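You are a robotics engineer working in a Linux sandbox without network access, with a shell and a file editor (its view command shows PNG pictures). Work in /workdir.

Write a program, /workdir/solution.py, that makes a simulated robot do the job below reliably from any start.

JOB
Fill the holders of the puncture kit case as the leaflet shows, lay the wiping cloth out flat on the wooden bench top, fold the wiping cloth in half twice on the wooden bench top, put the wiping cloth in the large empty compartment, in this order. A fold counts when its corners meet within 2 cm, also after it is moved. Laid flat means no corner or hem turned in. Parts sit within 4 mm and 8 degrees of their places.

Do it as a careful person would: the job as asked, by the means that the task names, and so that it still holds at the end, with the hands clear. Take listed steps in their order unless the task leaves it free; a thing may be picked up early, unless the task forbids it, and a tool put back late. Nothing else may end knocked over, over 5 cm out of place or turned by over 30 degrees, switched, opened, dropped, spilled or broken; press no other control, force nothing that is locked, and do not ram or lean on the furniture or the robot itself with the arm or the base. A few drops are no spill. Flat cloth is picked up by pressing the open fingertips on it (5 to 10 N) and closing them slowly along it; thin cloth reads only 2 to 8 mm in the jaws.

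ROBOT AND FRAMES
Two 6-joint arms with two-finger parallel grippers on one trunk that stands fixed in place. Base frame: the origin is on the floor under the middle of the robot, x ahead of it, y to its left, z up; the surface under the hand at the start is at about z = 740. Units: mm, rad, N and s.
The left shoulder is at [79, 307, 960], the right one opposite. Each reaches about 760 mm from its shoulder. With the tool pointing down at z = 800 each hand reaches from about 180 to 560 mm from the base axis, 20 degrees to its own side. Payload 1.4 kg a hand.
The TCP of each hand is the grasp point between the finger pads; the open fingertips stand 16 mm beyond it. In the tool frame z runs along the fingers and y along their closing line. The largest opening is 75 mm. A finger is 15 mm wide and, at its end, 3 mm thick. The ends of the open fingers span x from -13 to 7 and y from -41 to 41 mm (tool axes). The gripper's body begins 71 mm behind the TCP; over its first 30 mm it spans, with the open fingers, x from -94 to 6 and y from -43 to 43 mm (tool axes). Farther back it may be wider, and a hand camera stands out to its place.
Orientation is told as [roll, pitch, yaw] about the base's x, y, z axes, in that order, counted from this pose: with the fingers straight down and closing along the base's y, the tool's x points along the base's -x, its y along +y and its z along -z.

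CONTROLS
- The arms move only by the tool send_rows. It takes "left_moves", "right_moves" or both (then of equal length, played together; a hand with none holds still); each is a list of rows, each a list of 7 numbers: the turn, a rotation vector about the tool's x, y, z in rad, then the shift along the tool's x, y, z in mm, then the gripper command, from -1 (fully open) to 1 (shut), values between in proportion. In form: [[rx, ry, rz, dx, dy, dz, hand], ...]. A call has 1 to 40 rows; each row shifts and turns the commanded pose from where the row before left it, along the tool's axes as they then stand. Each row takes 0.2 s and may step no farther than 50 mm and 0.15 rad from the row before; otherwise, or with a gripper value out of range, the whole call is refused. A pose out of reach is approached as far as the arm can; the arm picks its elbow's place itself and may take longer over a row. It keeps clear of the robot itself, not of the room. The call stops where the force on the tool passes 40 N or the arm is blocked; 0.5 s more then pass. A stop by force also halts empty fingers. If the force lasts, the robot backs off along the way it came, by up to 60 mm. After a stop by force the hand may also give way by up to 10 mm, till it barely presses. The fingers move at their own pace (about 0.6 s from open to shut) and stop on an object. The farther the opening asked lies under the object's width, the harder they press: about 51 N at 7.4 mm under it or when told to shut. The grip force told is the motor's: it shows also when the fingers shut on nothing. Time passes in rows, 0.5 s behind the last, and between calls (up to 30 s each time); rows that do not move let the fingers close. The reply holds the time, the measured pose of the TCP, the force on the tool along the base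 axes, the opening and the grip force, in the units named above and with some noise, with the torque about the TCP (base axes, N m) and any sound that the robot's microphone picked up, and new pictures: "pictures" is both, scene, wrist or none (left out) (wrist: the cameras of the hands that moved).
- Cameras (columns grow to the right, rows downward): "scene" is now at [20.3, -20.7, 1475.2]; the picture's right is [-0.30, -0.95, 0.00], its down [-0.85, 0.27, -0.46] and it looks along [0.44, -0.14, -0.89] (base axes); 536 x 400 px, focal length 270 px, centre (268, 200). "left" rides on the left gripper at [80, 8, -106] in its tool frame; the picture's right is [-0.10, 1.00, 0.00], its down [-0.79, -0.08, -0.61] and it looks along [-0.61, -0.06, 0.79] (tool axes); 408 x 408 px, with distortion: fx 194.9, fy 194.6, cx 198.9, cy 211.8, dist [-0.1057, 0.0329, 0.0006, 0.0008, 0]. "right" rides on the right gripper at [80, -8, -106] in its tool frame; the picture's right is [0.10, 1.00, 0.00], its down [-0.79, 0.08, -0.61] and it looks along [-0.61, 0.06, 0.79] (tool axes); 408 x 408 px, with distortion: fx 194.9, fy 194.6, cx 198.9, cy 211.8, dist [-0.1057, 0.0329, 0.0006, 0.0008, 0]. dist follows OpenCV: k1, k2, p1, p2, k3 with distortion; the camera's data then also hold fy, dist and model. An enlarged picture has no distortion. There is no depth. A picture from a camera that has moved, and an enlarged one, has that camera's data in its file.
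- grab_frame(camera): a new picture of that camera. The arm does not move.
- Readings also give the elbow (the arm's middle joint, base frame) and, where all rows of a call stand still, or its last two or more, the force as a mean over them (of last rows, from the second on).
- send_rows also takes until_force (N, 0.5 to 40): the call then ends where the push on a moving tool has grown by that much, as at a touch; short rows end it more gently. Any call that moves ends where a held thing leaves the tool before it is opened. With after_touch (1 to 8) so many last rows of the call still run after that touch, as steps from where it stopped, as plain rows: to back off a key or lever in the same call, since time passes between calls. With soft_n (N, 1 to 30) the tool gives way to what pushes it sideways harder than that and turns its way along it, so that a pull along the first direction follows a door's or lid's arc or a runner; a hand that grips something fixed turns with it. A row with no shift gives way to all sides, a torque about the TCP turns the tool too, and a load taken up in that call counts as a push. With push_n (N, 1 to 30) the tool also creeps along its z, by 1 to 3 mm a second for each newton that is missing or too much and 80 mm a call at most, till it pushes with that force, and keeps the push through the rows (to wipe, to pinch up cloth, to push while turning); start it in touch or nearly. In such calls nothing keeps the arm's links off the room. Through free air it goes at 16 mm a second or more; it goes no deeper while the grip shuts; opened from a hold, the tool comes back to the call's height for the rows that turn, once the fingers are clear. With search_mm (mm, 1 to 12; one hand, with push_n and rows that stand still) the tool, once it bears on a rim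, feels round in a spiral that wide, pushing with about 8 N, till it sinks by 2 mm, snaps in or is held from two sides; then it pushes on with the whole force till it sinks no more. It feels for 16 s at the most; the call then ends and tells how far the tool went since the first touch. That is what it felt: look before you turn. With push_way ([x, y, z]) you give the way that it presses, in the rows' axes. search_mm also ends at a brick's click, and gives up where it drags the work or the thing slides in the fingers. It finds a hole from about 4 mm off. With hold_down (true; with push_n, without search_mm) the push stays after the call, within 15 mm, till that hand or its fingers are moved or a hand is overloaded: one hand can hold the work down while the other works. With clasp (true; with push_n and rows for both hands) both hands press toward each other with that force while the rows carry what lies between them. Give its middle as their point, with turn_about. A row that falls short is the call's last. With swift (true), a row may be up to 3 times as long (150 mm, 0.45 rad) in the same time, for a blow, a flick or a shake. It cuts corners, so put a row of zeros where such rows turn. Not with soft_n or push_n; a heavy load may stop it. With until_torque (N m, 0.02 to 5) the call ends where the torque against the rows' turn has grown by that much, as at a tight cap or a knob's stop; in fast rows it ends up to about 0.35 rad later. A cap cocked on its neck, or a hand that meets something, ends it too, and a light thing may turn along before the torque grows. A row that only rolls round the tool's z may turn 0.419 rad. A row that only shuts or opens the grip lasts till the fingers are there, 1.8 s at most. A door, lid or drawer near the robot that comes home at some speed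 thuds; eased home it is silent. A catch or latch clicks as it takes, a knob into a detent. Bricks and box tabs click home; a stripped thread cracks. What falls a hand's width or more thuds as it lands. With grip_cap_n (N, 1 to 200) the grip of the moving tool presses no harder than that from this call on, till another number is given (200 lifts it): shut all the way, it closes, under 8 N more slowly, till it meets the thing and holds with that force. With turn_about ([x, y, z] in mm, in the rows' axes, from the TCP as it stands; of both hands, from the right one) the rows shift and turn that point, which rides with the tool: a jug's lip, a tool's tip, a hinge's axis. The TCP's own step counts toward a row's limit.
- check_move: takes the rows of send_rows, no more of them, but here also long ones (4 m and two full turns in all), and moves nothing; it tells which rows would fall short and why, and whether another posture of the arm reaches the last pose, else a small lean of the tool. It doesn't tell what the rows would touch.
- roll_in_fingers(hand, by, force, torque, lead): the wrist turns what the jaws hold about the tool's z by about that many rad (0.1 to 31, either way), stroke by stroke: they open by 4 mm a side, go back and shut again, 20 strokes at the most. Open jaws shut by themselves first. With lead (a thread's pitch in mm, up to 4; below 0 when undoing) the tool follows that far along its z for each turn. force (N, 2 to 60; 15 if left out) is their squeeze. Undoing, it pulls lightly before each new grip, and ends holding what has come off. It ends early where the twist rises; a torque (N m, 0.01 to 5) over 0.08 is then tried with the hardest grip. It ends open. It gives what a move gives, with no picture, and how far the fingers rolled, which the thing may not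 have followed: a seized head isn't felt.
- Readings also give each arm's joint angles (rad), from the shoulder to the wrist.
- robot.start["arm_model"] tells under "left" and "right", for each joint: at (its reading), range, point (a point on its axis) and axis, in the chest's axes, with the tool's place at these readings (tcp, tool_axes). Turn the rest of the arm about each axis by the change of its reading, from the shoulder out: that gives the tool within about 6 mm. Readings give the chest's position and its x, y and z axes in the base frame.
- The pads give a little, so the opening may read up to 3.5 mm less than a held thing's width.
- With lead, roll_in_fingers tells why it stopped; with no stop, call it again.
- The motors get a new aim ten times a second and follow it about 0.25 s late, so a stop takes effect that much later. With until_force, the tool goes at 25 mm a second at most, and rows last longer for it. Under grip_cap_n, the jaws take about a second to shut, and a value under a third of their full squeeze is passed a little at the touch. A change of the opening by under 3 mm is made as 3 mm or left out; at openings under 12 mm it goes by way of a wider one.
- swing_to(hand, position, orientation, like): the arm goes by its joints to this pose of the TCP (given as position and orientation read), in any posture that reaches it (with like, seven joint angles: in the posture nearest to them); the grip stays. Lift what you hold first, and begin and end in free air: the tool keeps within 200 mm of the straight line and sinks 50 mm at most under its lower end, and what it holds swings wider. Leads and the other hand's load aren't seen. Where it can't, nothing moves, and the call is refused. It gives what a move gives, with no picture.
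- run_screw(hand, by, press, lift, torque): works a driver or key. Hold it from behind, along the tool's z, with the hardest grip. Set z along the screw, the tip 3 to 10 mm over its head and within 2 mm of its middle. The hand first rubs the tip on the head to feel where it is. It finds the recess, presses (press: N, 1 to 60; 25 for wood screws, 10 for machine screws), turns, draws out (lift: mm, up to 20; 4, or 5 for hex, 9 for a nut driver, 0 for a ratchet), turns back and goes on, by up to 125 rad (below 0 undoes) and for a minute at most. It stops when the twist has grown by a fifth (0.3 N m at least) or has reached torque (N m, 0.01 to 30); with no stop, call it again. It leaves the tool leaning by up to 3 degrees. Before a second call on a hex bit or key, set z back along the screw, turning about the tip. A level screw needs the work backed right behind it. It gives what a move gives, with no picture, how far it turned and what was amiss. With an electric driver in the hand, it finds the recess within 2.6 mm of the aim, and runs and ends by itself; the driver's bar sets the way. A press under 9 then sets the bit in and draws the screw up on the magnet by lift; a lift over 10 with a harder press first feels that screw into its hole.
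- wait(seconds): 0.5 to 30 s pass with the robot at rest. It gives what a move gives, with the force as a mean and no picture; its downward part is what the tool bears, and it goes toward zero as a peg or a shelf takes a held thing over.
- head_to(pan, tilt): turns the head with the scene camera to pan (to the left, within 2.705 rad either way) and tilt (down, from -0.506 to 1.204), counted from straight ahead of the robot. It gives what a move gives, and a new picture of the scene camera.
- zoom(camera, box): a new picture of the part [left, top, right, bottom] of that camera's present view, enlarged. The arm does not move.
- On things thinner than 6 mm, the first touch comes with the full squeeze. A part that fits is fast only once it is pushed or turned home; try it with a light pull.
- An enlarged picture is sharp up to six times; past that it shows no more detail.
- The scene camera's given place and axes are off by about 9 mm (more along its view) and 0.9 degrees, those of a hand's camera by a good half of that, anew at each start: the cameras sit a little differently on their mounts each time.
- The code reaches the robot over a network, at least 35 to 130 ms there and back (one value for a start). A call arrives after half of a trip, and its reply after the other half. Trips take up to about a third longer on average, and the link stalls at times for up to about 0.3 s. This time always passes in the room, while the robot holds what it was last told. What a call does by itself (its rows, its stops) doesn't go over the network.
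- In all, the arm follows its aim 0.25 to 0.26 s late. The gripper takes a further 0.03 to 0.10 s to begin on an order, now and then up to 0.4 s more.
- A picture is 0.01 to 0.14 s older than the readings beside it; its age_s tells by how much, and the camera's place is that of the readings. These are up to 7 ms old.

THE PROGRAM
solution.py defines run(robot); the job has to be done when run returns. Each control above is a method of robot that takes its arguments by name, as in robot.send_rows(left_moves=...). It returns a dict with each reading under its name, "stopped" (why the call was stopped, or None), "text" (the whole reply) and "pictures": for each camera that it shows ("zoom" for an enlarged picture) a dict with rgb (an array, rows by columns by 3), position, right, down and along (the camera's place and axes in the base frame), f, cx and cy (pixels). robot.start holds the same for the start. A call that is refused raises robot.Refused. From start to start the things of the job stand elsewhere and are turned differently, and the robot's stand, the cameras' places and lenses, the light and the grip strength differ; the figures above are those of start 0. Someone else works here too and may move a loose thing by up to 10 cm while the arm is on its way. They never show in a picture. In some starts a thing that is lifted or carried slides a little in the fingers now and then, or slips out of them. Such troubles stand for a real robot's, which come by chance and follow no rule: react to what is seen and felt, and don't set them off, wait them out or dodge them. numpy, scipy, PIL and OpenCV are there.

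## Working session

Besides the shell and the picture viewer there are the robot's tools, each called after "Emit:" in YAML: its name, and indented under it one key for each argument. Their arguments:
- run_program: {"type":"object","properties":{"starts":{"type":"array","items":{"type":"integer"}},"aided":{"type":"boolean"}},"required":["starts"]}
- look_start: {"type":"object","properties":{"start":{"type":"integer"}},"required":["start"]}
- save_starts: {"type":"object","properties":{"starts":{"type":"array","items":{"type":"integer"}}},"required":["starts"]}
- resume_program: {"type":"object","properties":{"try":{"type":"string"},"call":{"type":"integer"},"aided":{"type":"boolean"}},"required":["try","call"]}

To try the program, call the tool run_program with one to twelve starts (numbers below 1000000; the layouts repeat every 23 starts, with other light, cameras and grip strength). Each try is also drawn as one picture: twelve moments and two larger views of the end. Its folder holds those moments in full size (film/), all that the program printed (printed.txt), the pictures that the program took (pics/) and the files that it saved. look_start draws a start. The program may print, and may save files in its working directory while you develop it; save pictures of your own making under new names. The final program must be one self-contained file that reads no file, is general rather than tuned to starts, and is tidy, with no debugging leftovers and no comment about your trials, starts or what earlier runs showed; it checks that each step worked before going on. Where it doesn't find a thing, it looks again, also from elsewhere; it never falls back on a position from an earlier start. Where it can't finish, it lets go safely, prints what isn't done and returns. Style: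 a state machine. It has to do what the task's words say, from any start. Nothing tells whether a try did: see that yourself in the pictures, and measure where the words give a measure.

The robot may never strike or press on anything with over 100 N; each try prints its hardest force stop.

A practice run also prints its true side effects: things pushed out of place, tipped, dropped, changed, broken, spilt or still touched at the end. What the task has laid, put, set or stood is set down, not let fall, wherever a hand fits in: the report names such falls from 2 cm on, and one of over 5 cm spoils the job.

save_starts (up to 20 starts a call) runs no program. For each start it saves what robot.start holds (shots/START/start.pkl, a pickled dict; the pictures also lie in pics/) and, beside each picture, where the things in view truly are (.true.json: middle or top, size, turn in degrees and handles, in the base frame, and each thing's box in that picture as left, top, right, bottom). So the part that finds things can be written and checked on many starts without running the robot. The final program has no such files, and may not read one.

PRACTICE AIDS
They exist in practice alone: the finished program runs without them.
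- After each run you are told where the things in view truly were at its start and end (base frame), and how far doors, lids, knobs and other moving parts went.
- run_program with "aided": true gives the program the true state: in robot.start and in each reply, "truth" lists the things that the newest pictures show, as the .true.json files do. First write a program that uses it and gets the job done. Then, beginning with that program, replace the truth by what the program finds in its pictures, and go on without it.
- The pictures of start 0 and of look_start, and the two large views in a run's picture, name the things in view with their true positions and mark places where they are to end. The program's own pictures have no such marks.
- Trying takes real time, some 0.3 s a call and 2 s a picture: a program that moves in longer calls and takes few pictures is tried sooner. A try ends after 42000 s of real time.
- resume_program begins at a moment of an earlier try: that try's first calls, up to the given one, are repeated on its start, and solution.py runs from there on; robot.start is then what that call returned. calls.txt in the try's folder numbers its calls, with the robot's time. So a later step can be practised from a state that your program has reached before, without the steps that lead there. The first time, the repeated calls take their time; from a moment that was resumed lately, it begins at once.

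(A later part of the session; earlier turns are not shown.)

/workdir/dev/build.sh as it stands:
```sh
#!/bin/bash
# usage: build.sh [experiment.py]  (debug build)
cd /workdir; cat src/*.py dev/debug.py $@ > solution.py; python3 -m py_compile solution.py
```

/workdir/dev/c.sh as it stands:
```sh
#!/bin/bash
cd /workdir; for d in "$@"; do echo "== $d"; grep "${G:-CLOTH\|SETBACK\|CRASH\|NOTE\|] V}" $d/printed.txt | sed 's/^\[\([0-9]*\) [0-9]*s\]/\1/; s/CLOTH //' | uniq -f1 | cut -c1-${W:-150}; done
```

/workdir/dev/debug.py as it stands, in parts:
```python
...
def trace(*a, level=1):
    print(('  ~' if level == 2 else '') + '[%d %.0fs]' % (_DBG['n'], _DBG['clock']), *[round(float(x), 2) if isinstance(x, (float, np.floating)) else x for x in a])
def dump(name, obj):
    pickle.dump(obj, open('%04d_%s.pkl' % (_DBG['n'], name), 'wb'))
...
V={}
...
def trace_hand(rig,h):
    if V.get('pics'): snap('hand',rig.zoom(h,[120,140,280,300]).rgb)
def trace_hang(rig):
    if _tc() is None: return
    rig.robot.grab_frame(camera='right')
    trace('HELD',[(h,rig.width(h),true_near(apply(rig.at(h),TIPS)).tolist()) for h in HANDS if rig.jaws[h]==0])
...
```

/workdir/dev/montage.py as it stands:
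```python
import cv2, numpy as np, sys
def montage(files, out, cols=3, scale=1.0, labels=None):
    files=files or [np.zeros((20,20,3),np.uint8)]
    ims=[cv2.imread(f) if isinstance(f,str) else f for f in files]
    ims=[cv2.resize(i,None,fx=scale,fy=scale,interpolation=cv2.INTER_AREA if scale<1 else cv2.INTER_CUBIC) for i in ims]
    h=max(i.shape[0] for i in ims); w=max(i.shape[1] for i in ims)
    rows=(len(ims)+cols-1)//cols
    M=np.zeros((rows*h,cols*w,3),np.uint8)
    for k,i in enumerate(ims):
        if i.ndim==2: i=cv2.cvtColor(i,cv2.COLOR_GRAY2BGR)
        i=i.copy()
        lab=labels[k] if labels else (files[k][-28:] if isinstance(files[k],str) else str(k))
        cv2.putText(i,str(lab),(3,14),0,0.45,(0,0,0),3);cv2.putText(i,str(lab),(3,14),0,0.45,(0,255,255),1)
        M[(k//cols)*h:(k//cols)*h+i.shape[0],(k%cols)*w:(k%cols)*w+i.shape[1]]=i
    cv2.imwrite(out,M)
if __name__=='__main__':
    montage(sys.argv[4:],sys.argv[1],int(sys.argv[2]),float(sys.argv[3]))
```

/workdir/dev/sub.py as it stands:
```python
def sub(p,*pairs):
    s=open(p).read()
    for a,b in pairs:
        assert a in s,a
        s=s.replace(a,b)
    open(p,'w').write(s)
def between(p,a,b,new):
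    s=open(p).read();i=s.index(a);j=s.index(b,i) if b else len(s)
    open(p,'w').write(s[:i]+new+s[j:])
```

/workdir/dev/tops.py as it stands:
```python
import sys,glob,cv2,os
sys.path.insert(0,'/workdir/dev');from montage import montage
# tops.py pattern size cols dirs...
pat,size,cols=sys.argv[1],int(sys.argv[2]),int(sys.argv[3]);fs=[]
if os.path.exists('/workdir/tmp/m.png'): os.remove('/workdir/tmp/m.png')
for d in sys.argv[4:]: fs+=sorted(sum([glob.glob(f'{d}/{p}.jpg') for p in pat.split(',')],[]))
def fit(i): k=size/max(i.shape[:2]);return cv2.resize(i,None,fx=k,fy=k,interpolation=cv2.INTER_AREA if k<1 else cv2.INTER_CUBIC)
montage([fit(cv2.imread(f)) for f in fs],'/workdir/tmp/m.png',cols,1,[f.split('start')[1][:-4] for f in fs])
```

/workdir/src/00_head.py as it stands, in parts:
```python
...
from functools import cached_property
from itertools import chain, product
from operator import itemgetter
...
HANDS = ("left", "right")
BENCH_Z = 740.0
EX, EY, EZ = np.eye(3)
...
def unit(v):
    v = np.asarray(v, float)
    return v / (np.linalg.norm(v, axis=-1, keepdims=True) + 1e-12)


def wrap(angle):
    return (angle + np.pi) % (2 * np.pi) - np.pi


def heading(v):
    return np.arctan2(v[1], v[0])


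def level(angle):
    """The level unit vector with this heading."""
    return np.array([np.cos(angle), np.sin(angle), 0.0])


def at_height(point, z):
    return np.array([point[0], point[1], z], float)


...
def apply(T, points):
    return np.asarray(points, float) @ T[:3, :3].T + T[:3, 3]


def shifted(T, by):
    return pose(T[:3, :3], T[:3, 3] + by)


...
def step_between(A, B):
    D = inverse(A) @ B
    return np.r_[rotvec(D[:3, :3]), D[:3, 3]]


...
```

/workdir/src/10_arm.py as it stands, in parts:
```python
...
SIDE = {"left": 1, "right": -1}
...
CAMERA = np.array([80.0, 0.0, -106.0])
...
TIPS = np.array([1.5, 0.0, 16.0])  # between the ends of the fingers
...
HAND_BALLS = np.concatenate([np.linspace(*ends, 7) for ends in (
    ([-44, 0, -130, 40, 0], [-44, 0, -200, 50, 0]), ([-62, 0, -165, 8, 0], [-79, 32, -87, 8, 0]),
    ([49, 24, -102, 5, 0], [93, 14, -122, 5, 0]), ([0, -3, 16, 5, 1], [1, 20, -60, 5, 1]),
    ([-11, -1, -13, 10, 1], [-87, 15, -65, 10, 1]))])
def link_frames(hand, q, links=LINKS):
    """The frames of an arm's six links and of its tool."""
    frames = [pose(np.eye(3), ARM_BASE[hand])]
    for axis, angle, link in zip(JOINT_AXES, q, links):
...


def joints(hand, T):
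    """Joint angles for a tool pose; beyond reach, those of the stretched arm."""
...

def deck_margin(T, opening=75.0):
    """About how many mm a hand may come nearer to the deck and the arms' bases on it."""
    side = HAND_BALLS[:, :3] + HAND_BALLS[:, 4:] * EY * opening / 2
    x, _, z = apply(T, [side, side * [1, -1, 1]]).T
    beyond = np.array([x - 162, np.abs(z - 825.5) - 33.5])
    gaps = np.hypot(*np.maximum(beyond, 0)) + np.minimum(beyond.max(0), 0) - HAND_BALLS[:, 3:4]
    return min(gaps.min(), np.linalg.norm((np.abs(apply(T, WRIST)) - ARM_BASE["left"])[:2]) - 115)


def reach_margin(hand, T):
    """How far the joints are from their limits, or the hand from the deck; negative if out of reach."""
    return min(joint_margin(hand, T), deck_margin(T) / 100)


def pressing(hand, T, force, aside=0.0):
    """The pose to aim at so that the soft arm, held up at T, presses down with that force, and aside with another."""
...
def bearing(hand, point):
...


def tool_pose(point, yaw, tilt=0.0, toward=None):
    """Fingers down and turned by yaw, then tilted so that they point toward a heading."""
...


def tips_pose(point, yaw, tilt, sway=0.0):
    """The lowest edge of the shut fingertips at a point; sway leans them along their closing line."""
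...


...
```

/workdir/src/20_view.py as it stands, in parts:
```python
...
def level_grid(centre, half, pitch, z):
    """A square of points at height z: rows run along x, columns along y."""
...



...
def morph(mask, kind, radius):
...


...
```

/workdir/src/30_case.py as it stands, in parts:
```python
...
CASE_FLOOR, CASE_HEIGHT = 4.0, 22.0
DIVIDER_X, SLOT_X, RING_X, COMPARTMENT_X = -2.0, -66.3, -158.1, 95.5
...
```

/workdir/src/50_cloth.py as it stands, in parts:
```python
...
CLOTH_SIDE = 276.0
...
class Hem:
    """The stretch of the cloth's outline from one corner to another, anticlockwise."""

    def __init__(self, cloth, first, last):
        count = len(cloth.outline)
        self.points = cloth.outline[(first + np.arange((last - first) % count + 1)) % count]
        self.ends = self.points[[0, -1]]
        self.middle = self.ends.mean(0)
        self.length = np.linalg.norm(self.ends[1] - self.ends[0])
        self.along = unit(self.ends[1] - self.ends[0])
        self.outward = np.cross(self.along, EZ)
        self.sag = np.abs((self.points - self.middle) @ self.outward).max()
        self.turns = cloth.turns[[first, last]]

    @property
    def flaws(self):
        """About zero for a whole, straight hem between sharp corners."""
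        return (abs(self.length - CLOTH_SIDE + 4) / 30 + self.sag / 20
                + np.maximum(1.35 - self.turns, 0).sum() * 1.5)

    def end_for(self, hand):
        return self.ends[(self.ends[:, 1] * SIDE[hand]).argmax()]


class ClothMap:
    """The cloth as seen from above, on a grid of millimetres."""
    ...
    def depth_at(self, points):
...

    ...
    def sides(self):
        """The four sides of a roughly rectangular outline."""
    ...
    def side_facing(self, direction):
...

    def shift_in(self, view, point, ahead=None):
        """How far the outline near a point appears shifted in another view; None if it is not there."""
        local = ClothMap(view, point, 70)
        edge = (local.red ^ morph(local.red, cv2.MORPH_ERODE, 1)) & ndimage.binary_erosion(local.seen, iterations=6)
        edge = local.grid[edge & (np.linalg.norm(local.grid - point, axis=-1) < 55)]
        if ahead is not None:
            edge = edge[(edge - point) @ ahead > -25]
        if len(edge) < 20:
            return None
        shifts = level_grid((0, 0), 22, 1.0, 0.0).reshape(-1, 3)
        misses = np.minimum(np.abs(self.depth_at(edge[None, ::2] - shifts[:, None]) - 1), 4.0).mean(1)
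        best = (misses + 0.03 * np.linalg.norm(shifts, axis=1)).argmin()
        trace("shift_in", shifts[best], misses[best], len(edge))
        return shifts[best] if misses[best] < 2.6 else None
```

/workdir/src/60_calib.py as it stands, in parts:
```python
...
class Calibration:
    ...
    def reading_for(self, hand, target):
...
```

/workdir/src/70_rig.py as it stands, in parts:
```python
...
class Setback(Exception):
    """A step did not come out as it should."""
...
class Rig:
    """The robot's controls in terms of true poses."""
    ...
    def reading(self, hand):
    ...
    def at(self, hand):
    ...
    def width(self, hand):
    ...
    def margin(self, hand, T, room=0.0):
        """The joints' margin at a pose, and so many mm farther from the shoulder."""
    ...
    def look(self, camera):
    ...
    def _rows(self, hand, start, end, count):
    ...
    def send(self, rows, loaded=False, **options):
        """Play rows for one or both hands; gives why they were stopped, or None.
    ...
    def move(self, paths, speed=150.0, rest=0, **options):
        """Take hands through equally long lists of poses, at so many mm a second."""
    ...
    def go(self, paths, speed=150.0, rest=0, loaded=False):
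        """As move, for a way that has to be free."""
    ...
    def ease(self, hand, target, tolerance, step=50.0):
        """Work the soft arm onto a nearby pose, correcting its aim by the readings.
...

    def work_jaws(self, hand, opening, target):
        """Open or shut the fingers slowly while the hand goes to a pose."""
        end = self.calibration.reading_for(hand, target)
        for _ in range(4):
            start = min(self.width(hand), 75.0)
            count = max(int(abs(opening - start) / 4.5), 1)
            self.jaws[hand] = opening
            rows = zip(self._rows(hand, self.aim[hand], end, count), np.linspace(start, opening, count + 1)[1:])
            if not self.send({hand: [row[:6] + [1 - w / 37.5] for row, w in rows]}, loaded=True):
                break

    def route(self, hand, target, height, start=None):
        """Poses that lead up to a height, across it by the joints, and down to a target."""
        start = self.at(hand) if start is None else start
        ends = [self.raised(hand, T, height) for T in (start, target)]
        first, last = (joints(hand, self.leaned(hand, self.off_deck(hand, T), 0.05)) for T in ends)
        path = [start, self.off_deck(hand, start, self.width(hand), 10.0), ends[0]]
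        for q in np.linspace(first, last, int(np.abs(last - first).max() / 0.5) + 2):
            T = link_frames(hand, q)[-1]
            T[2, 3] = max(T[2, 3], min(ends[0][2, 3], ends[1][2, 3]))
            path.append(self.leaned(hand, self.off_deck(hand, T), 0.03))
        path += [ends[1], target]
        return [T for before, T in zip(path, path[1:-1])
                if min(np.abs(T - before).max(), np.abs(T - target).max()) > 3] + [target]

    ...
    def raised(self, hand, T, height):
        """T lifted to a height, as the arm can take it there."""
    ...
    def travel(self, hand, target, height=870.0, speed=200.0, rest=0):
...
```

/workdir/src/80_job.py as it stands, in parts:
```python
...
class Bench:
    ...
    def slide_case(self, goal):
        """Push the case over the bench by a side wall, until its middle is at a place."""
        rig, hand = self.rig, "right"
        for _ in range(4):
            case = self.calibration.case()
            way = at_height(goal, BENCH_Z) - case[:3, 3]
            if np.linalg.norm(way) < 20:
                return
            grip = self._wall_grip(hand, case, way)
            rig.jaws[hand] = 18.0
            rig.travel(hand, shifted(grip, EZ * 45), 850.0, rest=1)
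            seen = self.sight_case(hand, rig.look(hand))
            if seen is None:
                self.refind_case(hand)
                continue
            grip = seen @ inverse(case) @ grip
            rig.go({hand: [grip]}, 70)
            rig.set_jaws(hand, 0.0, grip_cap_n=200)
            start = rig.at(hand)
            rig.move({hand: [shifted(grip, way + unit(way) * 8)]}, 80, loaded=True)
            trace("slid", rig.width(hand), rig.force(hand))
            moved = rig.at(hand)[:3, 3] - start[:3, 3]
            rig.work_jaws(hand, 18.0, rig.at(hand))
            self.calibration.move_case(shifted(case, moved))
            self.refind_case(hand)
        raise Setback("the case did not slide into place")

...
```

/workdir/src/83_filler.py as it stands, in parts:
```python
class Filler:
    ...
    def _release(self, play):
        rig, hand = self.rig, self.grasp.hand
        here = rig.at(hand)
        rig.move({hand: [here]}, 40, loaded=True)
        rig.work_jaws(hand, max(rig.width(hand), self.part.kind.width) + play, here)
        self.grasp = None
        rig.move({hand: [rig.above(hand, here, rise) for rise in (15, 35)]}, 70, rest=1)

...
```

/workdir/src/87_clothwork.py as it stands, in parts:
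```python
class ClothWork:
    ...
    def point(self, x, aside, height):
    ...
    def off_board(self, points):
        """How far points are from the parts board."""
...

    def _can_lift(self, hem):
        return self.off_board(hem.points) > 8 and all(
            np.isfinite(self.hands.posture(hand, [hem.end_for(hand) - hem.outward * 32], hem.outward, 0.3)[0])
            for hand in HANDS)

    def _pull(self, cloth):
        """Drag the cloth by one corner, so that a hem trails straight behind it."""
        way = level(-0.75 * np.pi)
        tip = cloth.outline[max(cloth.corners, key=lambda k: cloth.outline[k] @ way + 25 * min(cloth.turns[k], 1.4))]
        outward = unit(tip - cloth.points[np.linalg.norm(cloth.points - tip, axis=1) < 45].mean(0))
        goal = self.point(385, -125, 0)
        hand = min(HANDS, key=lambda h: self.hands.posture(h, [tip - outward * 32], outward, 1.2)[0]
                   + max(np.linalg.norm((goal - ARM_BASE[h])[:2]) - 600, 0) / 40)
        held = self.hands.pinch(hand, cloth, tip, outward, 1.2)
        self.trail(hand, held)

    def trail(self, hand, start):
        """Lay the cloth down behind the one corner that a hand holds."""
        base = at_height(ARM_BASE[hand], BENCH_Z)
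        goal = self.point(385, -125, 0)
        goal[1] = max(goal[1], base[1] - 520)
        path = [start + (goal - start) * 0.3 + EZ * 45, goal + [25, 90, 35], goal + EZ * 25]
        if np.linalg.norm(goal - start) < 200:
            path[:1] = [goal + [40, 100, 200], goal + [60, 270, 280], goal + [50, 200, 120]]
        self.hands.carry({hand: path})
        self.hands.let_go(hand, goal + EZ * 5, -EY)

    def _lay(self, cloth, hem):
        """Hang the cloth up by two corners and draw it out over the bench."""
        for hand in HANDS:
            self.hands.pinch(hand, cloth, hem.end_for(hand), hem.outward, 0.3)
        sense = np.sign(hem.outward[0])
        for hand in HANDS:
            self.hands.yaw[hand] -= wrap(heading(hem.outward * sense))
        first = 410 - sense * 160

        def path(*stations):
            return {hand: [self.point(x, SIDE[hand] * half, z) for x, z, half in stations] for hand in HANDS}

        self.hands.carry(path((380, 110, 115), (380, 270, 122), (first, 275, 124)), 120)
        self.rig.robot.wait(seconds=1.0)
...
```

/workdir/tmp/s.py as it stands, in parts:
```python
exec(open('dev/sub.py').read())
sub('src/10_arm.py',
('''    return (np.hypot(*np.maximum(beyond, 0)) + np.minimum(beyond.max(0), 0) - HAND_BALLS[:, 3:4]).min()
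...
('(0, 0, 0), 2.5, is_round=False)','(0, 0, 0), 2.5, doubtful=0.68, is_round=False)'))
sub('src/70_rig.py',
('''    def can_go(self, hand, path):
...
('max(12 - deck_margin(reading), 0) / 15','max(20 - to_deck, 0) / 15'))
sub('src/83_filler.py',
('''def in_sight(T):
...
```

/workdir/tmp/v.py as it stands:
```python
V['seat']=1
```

View /workdir/tmp/m.png

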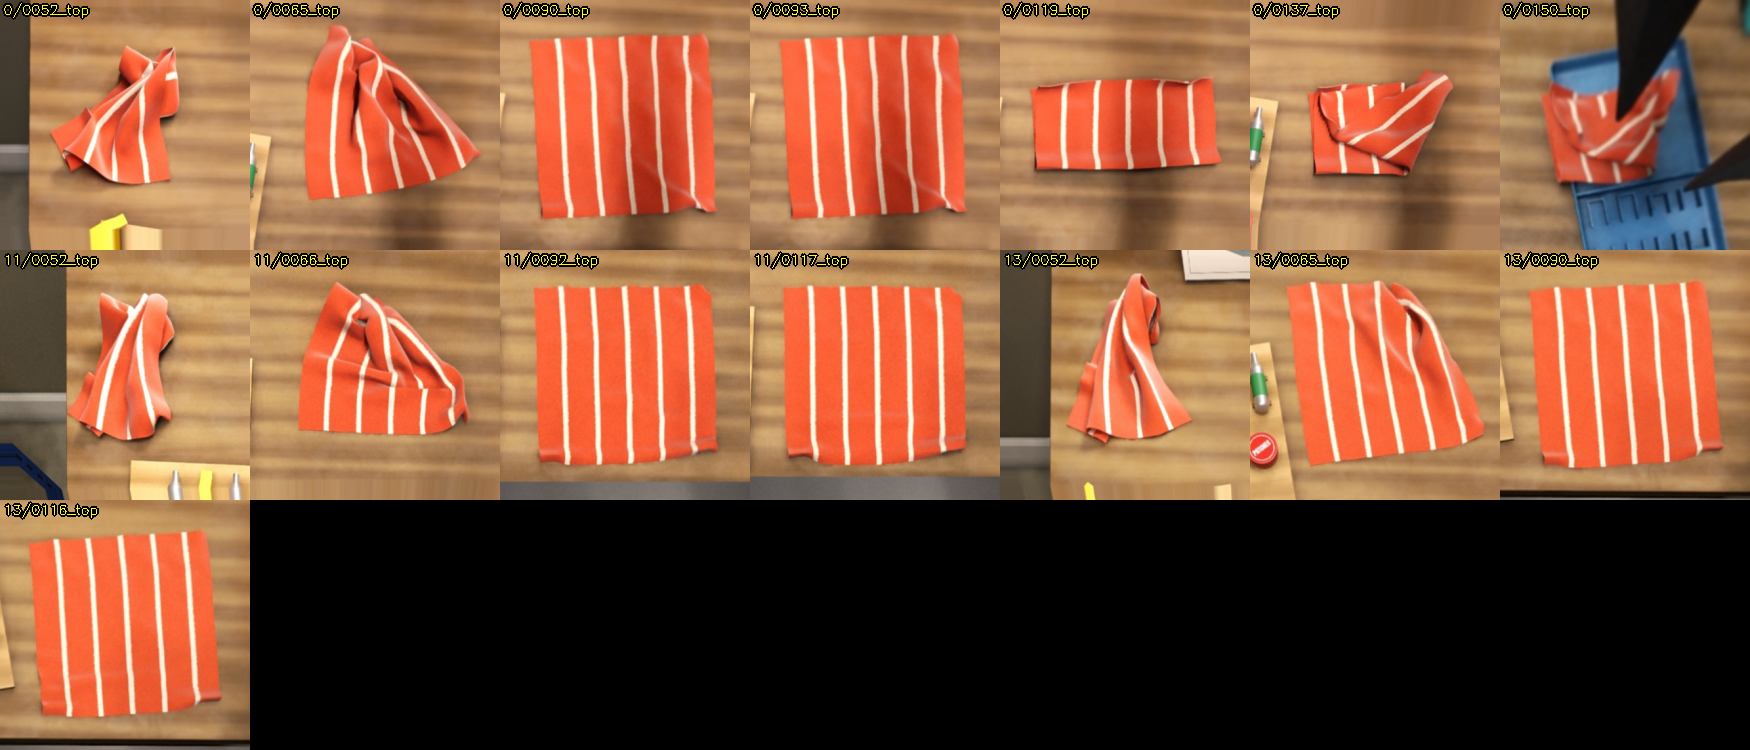

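```bash
cd /workdir && cat > tmp/ed.py <<'E'
exec(open('dev/sub.py').read())
sub('src/10_arm.py',
('''def deck_margin(T, opening=75.0):
    """About how many mm a hand may come nearer to the deck and the arms' bases on it."""
    side = HAND_BALLS[:, :3] + HAND_BALLS[:, 4:] * EY * opening / 2
    x, _, z = apply(T, [side, side * [1, -1, 1]]).T
''','''def hand_balls(T, opening):
    side = HAND_BALLS[:, :3] + HAND_BALLS[:, 4:] * EY * opening / 2
    return apply(T, [side, side * [1, -1, 1]])


def deck_margin(T, opening=75.0):
    """About how many mm a hand may come nearer to the deck and the arms' bases on it."""
    x, _, z = hand_balls(T, opening).T
'''),
('''def reach_margin(''','''def arms_gap(left, right, opening=45.0):
    """About how far the two arms stay apart with their tools at these poses."""
    toward = heading(left[:3, 3] - right[:3, 3])
    turn, rise = np.mgrid[-1.2:1.3:0.2, -0.9:1:0.15].reshape(2, -1)
    normals = np.array([np.cos(toward + turn) * np.cos(rise), np.sin(toward + turn) * np.cos(rise), np.sin(rise)])
    gaps, spines = 0, []
    for hand, T in zip(HANDS, (left, right)):
        gaps = gaps + (SIDE[hand] * hand_balls(T, opening) @ normals - HAND_BALLS[:, 3:4]).min((0, 1))
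        knots = [f[:3, 3] for f in link_frames(hand, joints(hand, T))[2:5]] + [apply(T, CAMERA)]
        spines.append(np.linspace(knots[:-1], knots[1:], 6).reshape(-1, 3))
    return min(gaps.max(), np.linalg.norm(spines[0][:, None] - spines[1], axis=-1).min() - 90)


def reach_margin('''))
E
python3 tmp/ed.py; cat > tmp/f1.py <<'E'
exec(open('/workdir/dev/lib.py').read())
def marg(h,T):
    return min(reach_margin(h,T),reach_margin(h,shifted(T,level(bearing(h,T[:3,3]))*25)))
def best(c,phi,s,zs,sways):
    O={}
    for h in HANDS:
        p=c+level(phi)*SIDE[h]*s/2;O[h]=[]
        for flip in (0,1):
            yaw=wrap(phi+np.pi*(flip+(h=='left')))
            for tilt in np.arange(-0.5,0.76,0.1):
                for sw in sways:
                    if all(marg(h,tips_pose(at_height(p,740+z),yaw,tilt,sw))>0.08 for z in zs):
                        O[h].append((tilt**2+sw**2+0.1*flip,flip,tilt,sw,tips_pose(at_height(p,740),yaw,tilt,sw)));break
    for a,b in sorted(product(O['left'],O['right']),key=lambda q:q[0][0]+q[1][0]):
        if arms_gap(a[4],b[4])>15: return a,b
def f(o): return ('f' if o[1] else '')+'%d'%round(o[2]*10)+('s%d'%round(o[3]*10) if o[3] else '')
for name,s,zs,sw in (('pinch110',112,(0,30),[0]),('hold250',250,(5,140),[0,.2,-.2,.4,-.4,.6,-.6,.8,-.8])):
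  print(name,list(range(15,181,15)))
  for y in (0,-140,-280):
    for x in (310,370,430):
        r=[best(np.array([x,y,740.]),np.radians(a),s,zs,sw) for a in range(15,181,15)]
        print(y,x,' '.join('%9s'%('-' if q is None else f(q[0])+'/'+f(q[1])) for q in r))
E
time python3 tmp/f1.py
```

```text
pinch110 [15, 30, 45, 60, 75, 90, 105, 120, 135, 150, 165, 180]
0 310         -         -         -     f-4/4     f-4/4       4/6     4/f-4     4/f-4         -         -         -         -
0 370         -     f-2/6     f-4/4     f-4/4     f-4/4       4/6     4/f-4     4/f-4     4/f-4     6/f-2         -         -
0 430         -         -       3/7     f-4/4     f-4/4     4/f-4     4/f-4     4/f-4       7/3         -         -         -
-140 310         -         -         -     f-4/4     4/f-4     4/f-4     4/f-4     4/f-4         -         -         -         -
-140 370         -         -         -     f-4/4     4/f-4     4/f-4     4/f-4     4/f-4     4/f-4     4/f-4         -         -
-140 430         -         -         -         -     f-4/4     4/f-4     4/f-4     4/f-4     5/f-3         -         -         -
-280 310         -         -         -         -       7/3     6/f-2     5/f-3     5/f-3         -         -         -         -
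-280 370         -         -         -         -         -       7/3     6/f-2     6/f-2     6/f-2         -         -         -
-280 430         -         -         -         -         -         -         -     7/f-2         -         -         -         -
hold250 [15, 30, 45, 60, 75, 90, 105, 120, 135, 150, 165, 180]
0 310 f0s-2/-2s2    0/-1s2      0/-1       0/0       0/0       0/0       0/0       0/0      -1/0   -1s-2/0 -2s-2/f0s2  -3/f-1s6
0 370   f2s-2/0      -2/1       0/0       0/0       0/0       0/0       0/0       0/0       0/0      1/-2    0/f2s2    0/f3s2
0 430   f3s-4/0   f3s-2/0     0s2/0     0s2/0       0/0       0/0       0/0    0/0s-2    0/0s-2    0/f3s2    0/f3s4    1/f4s4
-140 310 f1s-4/-2s2    0s2/-2    0s2/-1       1/0       0/0       0/0       0/0       0/0   0s-2/-2  -1s-2/f0  -2s-2/f0 -3s-2/f-1s2
-140 370   f1s-6/0     0s4/0     0s4/0     0s2/0       2/0       1/0       0/0       0/0      0/f0      1/f0   0s-2/f1 -1s-2/f1s2
-140 430   f5s-6/2    -3s4/1     0s4/0     0s4/0     2s2/0     1s2/0       2/0       1/0      1/f2    2/f1s2 1s-2/f3s2   1s-2/f4
-280 310  0s8/-2s2    0s6/-2    0s6/-1     2s4/0     4s2/0     3s2/0    3s2/-2   3s-2/f0   1s-6/f0  -1s-8/f0         -         -
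-280 370    -3s8/0     0s8/0     2s6/0  f-2s-4/0     3s4/0     4s2/0    4s2/-1   4s-2/f0   4s-2/f0   2s-6/f0   0s-8/f1  -2s-8/f1
-280 430         -         -     0s8/0   f0s-6/0     3s6/0     4s4/0    5s2/-1      6/f1   5s-2/f2 4s-4/f2s2   3s-6/f3   3s-6/f3
real	0m12.324s
user	0m12.298s
sys	0m0.046s
```

```bash
cd /workdir && cp src/85_clothhands.py tmp/old85.py && cp src/87_clothwork.py tmp/old87.py && cat > tmp/ed.py <<'E'
exec(open('dev/sub.py').read())
s=open('src/70_rig.py').read()
a=s.index('    def work_jaws');b=s.index('    def route')
s=s[:a]+'''    def work_jaws(self, opening, targets):
        """Open or shut the fingers slowly while the hands go to poses."""
        for _ in range(4):
            starts = {hand: min(self.width(hand), 75.0) for hand in targets}
            count = max(int(abs(opening - start) / 4.5) or 1 for start in starts.values())
            rows = {}
            for hand, target in targets.items():
                self.jaws[hand] = opening
                steps = self._rows(hand, self.aim[hand], self.calibration.reading_for(hand, target), count)
                widths = np.linspace(starts[hand], opening, count + 1)[1:]
                rows[hand] = [step[:6] + [1 - width / 37.5] for step, width in zip(steps, widths)]
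            if not self.send(rows, loaded=True, grip_cap_n=200):
                break

'''+s[b:]
open('src/70_rig.py','w').write(s)
sub('src/80_job.py',('rig.work_jaws(hand, 18.0, rig.at(hand))','rig.work_jaws(18.0, {hand: rig.at(hand)})'))
sub('src/83_filler.py',('rig.work_jaws(hand, max(rig.width(hand), self.part.kind.width) + play, here)','rig.work_jaws(max(rig.width(hand), self.part.kind.width) + play, {hand: here})'))
sub('src/70_rig.py',('def work_jaws(self, opening, targets):','def work_jaws(self, opening, targets, **options):'),('loaded=True, grip_cap_n=200):','loaded=True, **options):'))
sub('src/00_head.py',('import chain, product','import chain, islice, product'))
s=open('src/50_cloth.py').read()
a=s.index('    def shift_in')
s=s[:a]+'''    def midline(self, across):
        """The ends of the line that halves the cloth, with its halves lying in that direction."""
        first = self.sides.index(self.side_facing(across))
        lines = [side.line for side in (self.sides * 3)[first:first + 5]]
        corners = [np.cross(a, b) for a, b in zip(lines, lines[1:])]
        corners = np.array([at_height(c / c[2], self.grid[0, 0, 2]) for c in corners])
        return corners.reshape(2, 2, 3).mean(1)

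    def shift_in(self, view, point, radius):
        """How far a point appears shifted in another view, judged by the outline around it; None if that is not there."""
        local = ClothMap(view, point, radius + 15, self.grid[0, 0, 2])
        edge = (local.red ^ morph(local.red, cv2.MORPH_ERODE, 1)) & ndimage.binary_erosion(local.seen, iterations=6)
        edge = local.grid[edge & (np.linalg.norm(local.grid - point, axis=-1) < radius)]
        if len(edge) < 20:
            return None
        edge = edge[::len(edge) // 200 + 1]
        shifts = level_grid((0, 0), 20, 2.0, 0.0).reshape(-1, 3)
        misses = np.minimum(np.abs(self.depth_at(edge[None] - shifts[:, None]) - 1), 5.0).mean(1)
        fit = np.r_[shifts[(misses + 0.05 * np.linalg.norm(shifts, axis=1)).argmin(), :2], 0, 0]
        modes = np.array(np.broadcast_arrays(EX, EY, np.cross(EZ, edge - point), edge - point))
        prior = np.diag(np.array([5, 5, 0.02, 0.03]) ** -2.0) * len(edge) / 4
        for _ in range(8):
            moved = edge - np.tensordot(fit, modes, 1)
            errors = self.depth_at(moved) - 1
            inward = sum(np.outer(self.depth_at(moved + 6 * e) - self.depth_at(moved - 6 * e), e) / 12 for e in (EX, EY))
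            slopes, weights = (modes * inward).sum(-1), 1 / (1 + (errors / 2) ** 2)
            fit += np.linalg.solve(slopes * weights @ slopes.T + prior, slopes * weights @ errors - prior @ fit)
        trace("shift_in", fit * [1, 1, 57, 100], np.median(np.abs(errors)))
        return at_height(fit, 0) if np.median(np.abs(errors)) < 3 else None
'''
open('src/50_cloth.py','w').write(s)
sub('src/50_cloth.py',('''    def end_for(''','''    @property
    def line(self):
        """The straight line through its middle stretch, as (a, b, c) with a x + b y + c = 0."""
        parts = np.array_split(self.points, 8)
        first, last = (at_height(np.concatenate(part).mean(0), 1) for part in (parts[1:4], parts[4:7]))
        return np.cross(first, last)

    def end_for('''))
E
python3 tmp/ed.py; cat > src/85_clothhands.py <<'E'


Grip = namedtuple("Grip", "cost tool yaw tilt")


class ClothHands:
    """Pinches the cloth with one hand or both, carries it and lays it down."""
    PRESS = 8.5

    def __init__(self, rig):
        self.rig, self.grips = rig, {}

    def holds(self, hand, layers=1):
        return hand in self.grips and V.get("thick", 0.6) * layers < self.rig.width(hand) < 16

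    # Postures

    def _reaches(self, hand, T):
        return reach_margin(hand, T) > -0.1 and self.rig.margin(hand, T, 15) > 0.08

    def _choices(self, options):
        """Choices of a grip for each hand with which the arms stay apart, the best first."""
        for grips in sorted(product(*options.values()), key=lambda grips: sum(grip.cost for grip in grips)):
            choice = dict(zip(options, grips))
            tools = [choice[hand].tool for hand in HANDS if hand in choice]
            if len(tools) == 1 or arms_gap(*tools) > 12 and arms_gap(*map(self.rig.calibration.reading_for, HANDS, tools)) > 14:
                yield choice

    def _pinching(self, hand, place, across, freedom):
        for off, flip, tilt in product(np.unique(np.linspace(-freedom, freedom, 7)), (-1, 1), np.arange(-0.48, 0.73, 0.08)):
            yaw = wrap(heading(across) + off + flip * np.pi / 2)
            T = tips_pose(place, yaw, tilt)
            if self._reaches(hand, T) and self._reaches(hand, shifted(T, EZ * 30)):
                yield Grip(abs(off) + 3 * tilt ** 2 + 0.1 * abs(wrap(yaw - bearing(hand, place))), T, yaw, tilt)

    def _holding(self, hand, grip, place, turn):
        """Postures with the fingertips at a place, those first that lean least from how they pinched."""
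        most = min(0.75 + (place[2] - BENCH_Z) / 200, 1.2)
        leans = [(2 * more ** 2 + sway ** 2, grip.tilt + more, sway)
                 for more in np.arange(-0.3, 0.9, 0.1) for sway in np.arange(-1.0, 1.05, 0.1)]
        for cost, tilt, sway in sorted(leans):
            T = tips_pose(place, grip.yaw + turn, tilt, sway)
            if -0.52 < tilt < most and self._reaches(hand, T):
                yield Grip(cost, T, grip.yaw + turn, tilt)

    def _station(self, grips, places, turn):
        return next(self._choices({hand: list(islice(self._holding(hand, grips[hand], place, turn), 12 ** (len(places) - 1)))
                                   for hand, place in places.items()}), None)

    def plan(self, places, across, freedom=0.0, stations=()):
        """The best grips at places that close about along a direction and can be taken through stations, or None."""
        options = {hand: list(self._pinching(hand, place, across, freedom)) for hand, place in places.items()}
        tried = Counter()
        for grips in self._choices(options):
            facing = tuple(level(grip.yaw) @ np.cross(EZ, across) > 0 for grip in grips.values())
            tried[facing] += 1
            if tried[facing] in (1, 4, 12) and all(self._station(grips, *station) for station in stations):
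                return grips
        return None

    # Moves

    def pinch(self, cloth, grips, opening=40.0, sweep=0.0, layers=1, sight=70):
        """Press the open fingers on the cloth and shut them. With a sweep, they start that far from where they shut."""
        rig = self.rig
        if grips is None:
            raise Setback("the cloth is out of reach")
        shut = {hand: grip.tool for hand, grip in grips.items()}
        rig.jaws.update(dict.fromkeys(grips, opening))
        self._approach({hand: shifted(T, sweep + EZ * 28) for hand, T in shut.items()})
        for hand, T in shut.items():
            shift = cloth.shift_in(rig.look(hand), at_height(apply(T, TIPS), cloth.grid[0, 0, 2]), sight)
            if shift is None:
                raise Setback("the cloth is not where it was seen")
            shut[hand] = shifted(T, shift)
        opened = {hand: shifted(T, sweep) for hand, T in shut.items()}
        rig.go({hand: [shifted(T, EZ * 9)] for hand, T in opened.items()}, 70)
        for hand, T in opened.items():
            rig.ease(hand, shifted(T, EZ * (4 + 2 * layers)), 1.5)
        press = V.get("press", self.PRESS)
        rig.go({hand: [pressing(hand, T, press)] for hand, T in opened.items()}, 50, rest=1, loaded=True)
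        for hand in shut: trace("pressed", hand, rig.at(hand)[:3, 3] - opened[hand][:3, 3])
        rig.work_jaws(0.0, {hand: pressing(hand, T, press) for hand, T in shut.items()}, grip_cap_n=200)
        for hand in shut: trace("pinch", hand, grips[hand].yaw, grips[hand].tilt, rig.width(hand), rig.at(hand)[:3, 3] - shut[hand][:3, 3])
        rig.move({hand: [shifted(T, EZ * 12)] for hand, T in shut.items()}, 70)
        self.grips = grips
        trace("WIDTH", [rig.width(h) for h in grips])
        for hand in shut: trace_hand(rig, hand)
        if not all(self.holds(hand, layers) for hand in grips):
            raise Setback("the fingers did not get hold of the cloth")

    def _approach(self, targets):
        """Bring hands to poses; two come in from the sides."""
        middle = np.mean([T[:3, 3] for T in targets.values()], 0)
        for hand, T in targets.items():
            out = (T[:3, 3] - middle) * [1, 1, 0]
            self.rig.travel(hand, self._aside(hand, T, unit(out) * max(130 - np.linalg.norm(out), 0)), BENCH_Z + 90)
        self.rig.go({hand: [T] for hand, T in targets.items()}, rest=1)

    def _aside(self, hand, T, way):
        return self.rig.raised(hand, shifted(T, way), T[2, 3] + 25)

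    def carry(self, stations, speed=100.0):
        """Take the held places through stations: a point for each hand, and how far the hands have turned."""
        choices = [self._station(self.grips, *station) for station in stations]
        if None in choices:
            raise Setback("the cloth cannot be taken there")
        self.rig.go({hand: [choice[hand].tool for choice in choices] for hand in self.grips}, speed, loaded=len(self.grips) > 1)
        if not all(self.holds(hand) for hand in self.grips):
            raise Setback("the cloth slipped from the fingers")

    def let_go(self, onward, opening=50.0, smooth=False):
        """Open the fingers and rise. To smooth the pinched place out, they open while pressing on it."""
        rig = self.rig
        tools = {hand: rig.at(hand) for hand in self.grips}
        middle = np.mean([T[:3, 3] for T in tools.values()], 0)
        if smooth:
            tools = {hand: shifted(T, EZ * (BENCH_Z + 1 + 5.5 * abs(T[2, 0]) - apply(T, TIPS)[2])) for hand, T in tools.items()}
            pressed = {hand: pressing(hand, T, V.get("unpress", 5.0)) for hand, T in tools.items()}
            rig.go({hand: [T] for hand, T in pressed.items()}, 50, loaded=True)
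            rig.work_jaws(opening, pressed)
        else:
            tools = {hand: shifted(T, onward * 10 + EZ * abs(T[2, 1]) * opening / 2) for hand, T in tools.items()}
            rig.work_jaws(opening, tools)
        for hand in tools: trace_hand(rig, hand)
        self.grips = {}
        rig.move({hand: [T, shifted(T, EZ * 22), self._aside(hand, shifted(T, EZ * 22), unit(T[:3, 3] - middle) * 60)]
                  for hand, T in tools.items()}, 80)
E
python3 - <<'E'
s=open('/workdir/src/87_clothwork.py').read()
a=s.index('    def _can_lift')
s=s[:a]+'''    def _can_lift(self, hem):
        return self.off_board(hem.points) > 8

    @staticmethod
    def _both(middle, along, apart):
        return {hand: middle + SIDE[hand] * along * apart / 2 for hand in HANDS}

    def _draping(self, places, length, end, onward):
        """Stations that hang so long a cloth up from two places, and draw it out until they are at an end."""
        span = places["left"] - places["right"]
        along = np.cross(EZ, onward) * np.sign(onward[0])
        apart, turn = np.linalg.norm(span) - 2, wrap(heading(along) - heading(span))
        start, slide = (places["left"] + places["right"]) / 2, V.get("slide", 55)
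        top = end - onward * (length + slide) + EZ * (length + 30)
        rising = [(start + EZ * length * 0.5, 0), (at_height((2 * start + top) / 3, top[2]), turn / 3), (top, turn)]
        sinking = [(end - onward * (length * rest + slide * lag) + EZ * (length * rest + 8), turn)
                   for rest, lag in ((1, 0.85), (0.85, 0.4), (0.5, 0.15), (0.15, 0), (0, 0))]
        return [(self._both(middle, level(heading(span) + t), apart), t) for middle, t in rising + sinking]

    def _drape(self, stations):
        self.hands.carry(stations[:3])
        self.rig.robot.wait(seconds=1.0)
        trace_hang(self.rig)
        self.hands.carry(stations[3:])

    # Folding

    def _fold(self, cloth, across, layers, middle, onward):
        """Lift the cloth by the line that halves it, so that its halves hang together, and lay it down."""
        right, left = sorted(cloth.midline(across), key=itemgetter(1))
        along = unit(left - right)
        places = self._both((left + right) / 2, along, np.linalg.norm(left - right) - 2 * V.get("inset", 15))
        length = CLOTH_SIDE / 2 - 18
        stations = self._draping(places, length, middle + onward * (length - CLOTH_SIDE / 4), onward)
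        self.hands.pinch(cloth, self.hands.plan(places, np.cross(EZ, along), 0.0, stations[2::5]), V.get("open%d" % layers, 40), layers=layers, sight=180)
        self._drape(stations)
        self.hands.let_go(onward)

    def fold_once(self):
        self._fold(self.look(), EX, 1, self.point(365, 25, 0), level(np.radians(-58)))

    def fold_twice(self):
        self._fold(self.look(), level(np.radians(32)), 2, self.point(330, -20, 0), level(np.radians(205)))

    def stow(self):
        """Draw the folded cloth by its crease over the case's wall into the compartment."""
        cloth, hand = self.look(), "right"
        crease = cloth.side_facing(-EY)
        case = self.rig.calibration.case()
        middle, into = apply(case, [COMPARTMENT_X, 0, CASE_FLOOR]), -case[:3, 1] * np.sign(case[1, 1])
        depth = V.get("depth3", 30)
        held, goal = crease.middle - crease.outward * depth, middle + into * (CLOTH_SIDE / 4 - depth - 10)
        turn = wrap(heading(into) - heading(crease.outward))
        stations = [({hand: held + crease.outward * 30 + EZ * 30}, 0), ({hand: middle - into * 190 + EZ * 50}, turn),
                    ({hand: middle - into * 70 + EZ * 60}, turn), ({hand: goal + EZ * 25}, turn), ({hand: goal + EZ * 8}, turn)]
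        self.hands.pinch(cloth, self.hands.plan({hand: held}, crease.outward, 0.0, stations[-1:]), 44, layers=4, sight=120)
        self.hands.carry(stations, 80)
        self.hands.let_go(into)
'''
open('/workdir/src/87_clothwork.py','w').write(s)
E
ls runs/024_start2/*_s[0-9].pkl runs/025_start0/*_s[0-9].pkl; python3 dev/embed.py runs/024_start2/*_s1.pkl > tmp/st.py; echo "def VARIANT(r): return dict(stage=1,pics=1)" > tmp/v.py; dev/build.sh dev/x.py tmp/st.py tmp/v.py dev/e6.py
```

```text
runs/024_start2/0048_s0.pkl
runs/024_start2/0062_s0.pkl
runs/024_start2/0088_s0.pkl
runs/024_start2/0115_s0.pkl
runs/024_start2/0142_s0.pkl
runs/024_start2/0147_s1.pkl
runs/024_start2/0175_s2.pkl
runs/024_start2/0192_s3.pkl
runs/025_start0/0048_s0.pkl
runs/025_start0/0061_s0.pkl
runs/025_start0/0085_s0.pkl
runs/025_start0/0090_s1.pkl
runs/025_start0/0116_s2.pkl
runs/025_start0/0134_s3.pkl
```

Emit:
resume_program:
  try: "024_start2"
  call: 147
  aided: true

```text
start 2: the program ran to its end; ended at 271 s after 25 calls; force stops 0; side effects: wiping cloth is still touched; picture: runs/037_start2/film.png
truly, at the start (base frame, mm): puncture kit case middle [339.0, -52.0, 751.0], turned -91.0 degrees; tyre lever middle [395.0, 105.0, 755.0], turned -90.0 degrees; tyre lever middle [330.0, 153.0, 755.0], turned -90.0 degrees; gas cartridge middle [330.0, 197.0, 760.0], turned -90.0 degrees; gas cartridge middle [284.0, 100.0, 760.0], turned -61.0 degrees; patch tin middle [349.0, 258.0, 760.0], turned -45.0 degrees; spoke key middle [248.0, 238.0, 757.0], turned 10.0 degrees; glue bottle middle [182.0, 129.0, 775.0], turned -170.0 degrees; wiping cloth middle [555.0, 296.0, 757.0], its own corners [[578.0, 324.0, 744.0], [626.0, 273.0, 741.0], [494.0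, 244.0, 741.0], [462.0, 387.0, 739.0]], 27% lying open; wooden bench top top [540.0, -250.0, 740.0], turned -90.0 degrees; large empty compartment top [435.0, -54.0, 744.0], turned -91.0 degrees; puncture parts board middle [270.0, 175.0, 746.0], turned -90.0 degrees
truly, at the end (base frame, mm): puncture kit case middle [396.0, -471.0, 751.0], turned -92.0 degrees; tyre lever middle [395.0, 105.0, 755.0], turned -90.0 degrees; tyre lever middle [330.0, 153.0, 755.0], turned -90.0 degrees; gas cartridge middle [330.0, 197.0, 760.0], turned -90.0 degrees; gas cartridge middle [284.0, 100.0, 760.0], turned -61.0 degrees; patch tin middle [349.0, 258.0, 760.0], turned -45.0 degrees; spoke key middle [248.0, 238.0, 757.0], turned 10.0 degrees; glue bottle middle [182.0, 129.0, 775.0], turned -170.0 degrees; wiping cloth middle [359.0, -80.0, 777.0], its own corners [[316.0, 64.0, 742.0], [432.0, 50.0, 741.0], [405.0, -223.0, 741.0], [288.0, -209.0, 741.0]], 45% lying open; wooden bench top top [540.0, -250.0, 740.0], turned -90.0 degrees; large empty compartment top [492.0, -475.0, 744.0], turned -92.0 degrees; puncture parts board middle [270.0, 175.0, 746.0], turned -90.0 degrees
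```

```bash
cd /workdir && G='^\[\|CRASH' dev/c.sh runs/037*; python3 dev/tops.py '*top,*hand' 250 7 runs/037*
```

```text
== runs/037_start2
151 V {'stage': 1, 'pics': 1}
155 74 u 1.1 0.98 top 11 244 45 1|509 41 1|500 -231 3|239 -225 1
160 shift_in [-1.12  2.72 -0.3  -2.1 ] 0.78
161 shift_in [ 1.63 -2.93  0.3  -2.09] 0.56
166 pressed left [-1.37  0.84 -3.77]
166 pressed right [-4.87  0.06 -2.98]
167 NOTE send_rows stopped in row 7 (left hand): the held thing left the tool; the commanded pose is now the measured one
168 pinch left -1.58 0.0 2.0 [ 0.1   1.04 -3.39]
168 pinch right 1.56 0.0 2.0 [-1.16  0.83 -2.9 ]
169 WIDTH [2.0, 2.0]
172 NOTE send_rows {'right hand out of reach, approached as far as the arm can': 'row 5 (row 5: the arm would meet the other arm; short by 4.0 mm and 
CRASH Setback('a move was stopped: right hand out of reach, approached as far as the arm can: row 5 (row 5: the arm would meet the other arm; short by
```

View /workdir/tmp/m.png

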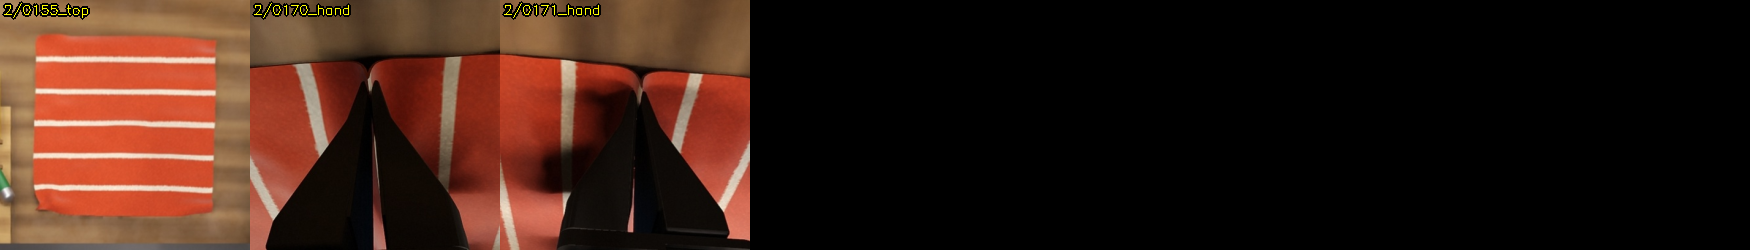

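```bash
cd /workdir && cat > tmp/e.py <<'E'
def run(robot):
    import re
    rig=Rig(robot);rig.go({h:[tool_pose([350,250*SIDE[h],900],0,0)] for h in HANDS},rest=2)
    rng=np.random.default_rng(1);D=[];T0={h:rig.aim[h] for h in HANDS}
    while len(D)<450:
        c=np.array([rng.uniform(280,450),rng.uniform(-290,20),rng.uniform(780,950)]);phi=rng.uniform(0.4,2.4);P={};jaw=rng.choice([2.,45.])
        for h in HANDS:
            P[h]=(wrap(phi+np.pi*((rng.random()<0.35)+(h=='left'))),rng.uniform(-0.5,0.75),rng.uniform(-0.7,0.7)*(rng.random()<0.4))
        def at(s): return {h:tips_pose(c+level(phi)*SIDE[h]*s/2,*P[h]) for h in HANDS}
        s0=next((s for s in range(20,500,10) if arms_gap(*at(s).values(),jaw)>130),None)
        if s0 is None or s0>400: continue
        S=s0-5*np.arange(34)
        if min(reach_margin(h,T) for s in S[[0,-1]] for h,T in at(s).items())<0.05: continue
        A=[T0]+[at(s) for s in S]
        t=robot.check_move(**{h+'_moves':[[float(v) for v in step_between(a[h],b[h])]+[1-jaw/37.5] for a,b in zip(A,A[1:])] for h in HANDS})['text']
        D.append((A,jaw,P,t))
    dump('arms',D)
    print(' '*2500)
E
dev/build.sh tmp/e.py
```

```text
(no output)
```

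Emit:
run_program:
  starts: [5]
  aided: true

```text
start 5: the program ran to its end; ended at 65 s after 454 calls; force stops 0; side effects: none; picture: runs/038_start5/film.png
truly, at the start (base frame, mm): puncture kit case middle [438.0, -147.0, 751.0], turned -87.0 degrees; tyre lever middle [327.0, 201.0, 755.0], turned -78.0 degrees; tyre lever middle [369.0, 103.0, 755.0], turned -94.0 degrees; gas cartridge middle [371.0, 147.0, 760.0], turned -94.0 degrees; gas cartridge middle [366.0, 57.0, 760.0], turned -94.0 degrees; patch tin middle [254.0, 51.0, 760.0], turned -81.0 degrees; spoke key middle [264.0, 117.0, 757.0], turned 52.0 degrees; glue bottle middle [227.0, 219.0, 775.0], turned 13.0 degrees; wiping cloth middle [609.0, 244.0, 756.0], its own corners [[634.0, 284.0, 741.0], [673.0, 223.0, 741.0], [537.0, 170.0, 741.0], [514.0, 338.0, 734.0]], 28% lying open; wooden bench top top [590.0, -300.0, 740.0], turned -90.0 degrees; large empty compartment top [533.0, -142.0, 744.0], turned -87.0 degrees; puncture parts board middle [310.0, 129.0, 746.0], turned -94.0 degrees
truly, at the end (base frame, mm): puncture kit case middle [438.0, -147.0, 751.0], turned -87.0 degrees; tyre lever middle [327.0, 201.0, 755.0], turned -78.0 degrees; tyre lever middle [369.0, 103.0, 755.0], turned -94.0 degrees; gas cartridge middle [371.0, 147.0, 760.0], turned -94.0 degrees; gas cartridge middle [366.0, 57.0, 760.0], turned -94.0 degrees; patch tin middle [254.0, 51.0, 760.0], turned -81.0 degrees; spoke key middle [264.0, 117.0, 757.0], turned 52.0 degrees; glue bottle middle [227.0, 219.0, 775.0], turned 13.0 degrees; wiping cloth middle [609.0, 244.0, 756.0], its own corners [[634.0, 284.0, 741.0], [673.0, 223.0, 741.0], [537.0, 170.0, 741.0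], [514.0, 338.0, 734.0]], 28% lying open; wooden bench top top [590.0, -300.0, 740.0], turned -90.0 degrees; large empty compartment top [533.0, -142.0, 744.0], turned -87.0 degrees; puncture parts board middle [310.0, 129.0, 746.0], turned -94.0 degrees
```

```bash
cd /workdir && cat > dev/arms.py <<'E'
exec(open('/workdir/dev/lib.py').read())
import re
D=pickle.load(open(glob.glob('runs/038*/*arms.pkl')[0],'rb'));R=[];C=Counter()
print(D[0][3][:600])
for A,jaw,P,t in D:
    k=[int(x) for x in re.findall(r'\(row (\d+): the arm would meet the other',t)]
    C['none' if not k else 'first' if min(k)==1 else 'ok']+=1
    if k and min(k)>1: R.append((A[min(k)],jaw,P))
print(C)
g=np.array([arms_gap(*A.values(),j) for A,j,P in R]);print(np.percentile(g,[0,5,25,50,75,95,100]))
E
python3 dev/arms.py
```

```text
every row is in reach
Counter({'none': 450})Traceback (most recent call last):
  File "/workdir/dev/arms.py", line 10, in <module>
    g=np.array([arms_gap(*A.values(),j) for A,j,P in R]);print(np.percentile(g,[0,5,25,50,75,95,100]))
                                                               ~~~~~~~~~~~~~^^^^^^^^^^^^^^^^^^^^^^^^^
    return _quantile_unchecked(
        a, q, axis, out, overwrite_input, method, keepdims, weights)
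    return _ureduce(a,
                    func=_quantile_ureduce_func,
    ...<5 lines>...
                    overwrite_input=overwrite_input,
                    method=method)
    r = func(a, **kwargs)
    result = _quantile(arr,
                       quantiles=q,
    ...<2 lines>...
                       out=out,
                       weights=wgt)
    slices_having_nans = np.isnan(arr[-1, ...])
                                  ~~~^^^^^^^^^
IndexError: index -1 is out of bounds for axis 0 with size 0
```

```bash
cd /workdir && cat > tmp/e.py <<'E'
def run(robot):
    import re
    rig=Rig(robot);home={h:[tool_pose([350,250*SIDE[h]-60,900],0,0)] for h in HANDS};rig.go(home,rest=2)
    rng=np.random.default_rng(1);D=[];t0=time.time();E=[]
    while len(D)<130 and time.time()-t0<1200:
        c=np.array([rng.uniform(300,450),rng.uniform(-290,20),rng.uniform(840,900)]);phi=rng.uniform(0.4,2.4);P={};jaw=rng.choice([2.,45.])
        for h in HANDS:
            P[h]=(wrap(phi+np.pi*((rng.random()<0.35)+(h=='left'))),rng.uniform(-0.5,0.75),rng.uniform(-0.7,0.7)*(rng.random()<0.4))
        def at(s): return {h:tips_pose(c+level(phi)*SIDE[h]*s/2,*P[h]) for h in HANDS}
        s0=next((s for s in range(20,500,10) if arms_gap(*at(s).values(),jaw)>85),None)
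        if s0 is None or s0>330: continue
        S=s0-5*np.arange(17)
        if min(reach_margin(h,T) for s in S[[0,-1]] for h,T in at(s).items())<0.1: continue
        rig.jaws=dict.fromkeys(HANDS,jaw)
        if rig.move({h:[at(s0)[h]] for h in HANDS},240):
            rig.move(home,240)
            if rig.move({h:[at(s0)[h]] for h in HANDS},240): continue
        if len(E)<3:
            T=at(s0)['right'];E.append(robot.check_move(right_moves=[[float(v) for v in step_between(T,shifted(T,level(phi)*5))]+[1-jaw/37.5]]*25)['text'][:150])
        t=rig.move({h:[at(s)[h] for s in S] for h in HANDS},240)
        D.append(([at(s) for s in S],jaw,P,t,{h:rig.reading(h) for h in HANDS}))
        rig.move({h:[at(s0)[h]] for h in HANDS},240)
    dump('arms',D);print(E)
    print(' '*2500)
E
dev/build.sh tmp/e.py
```

```text
(no output)
```

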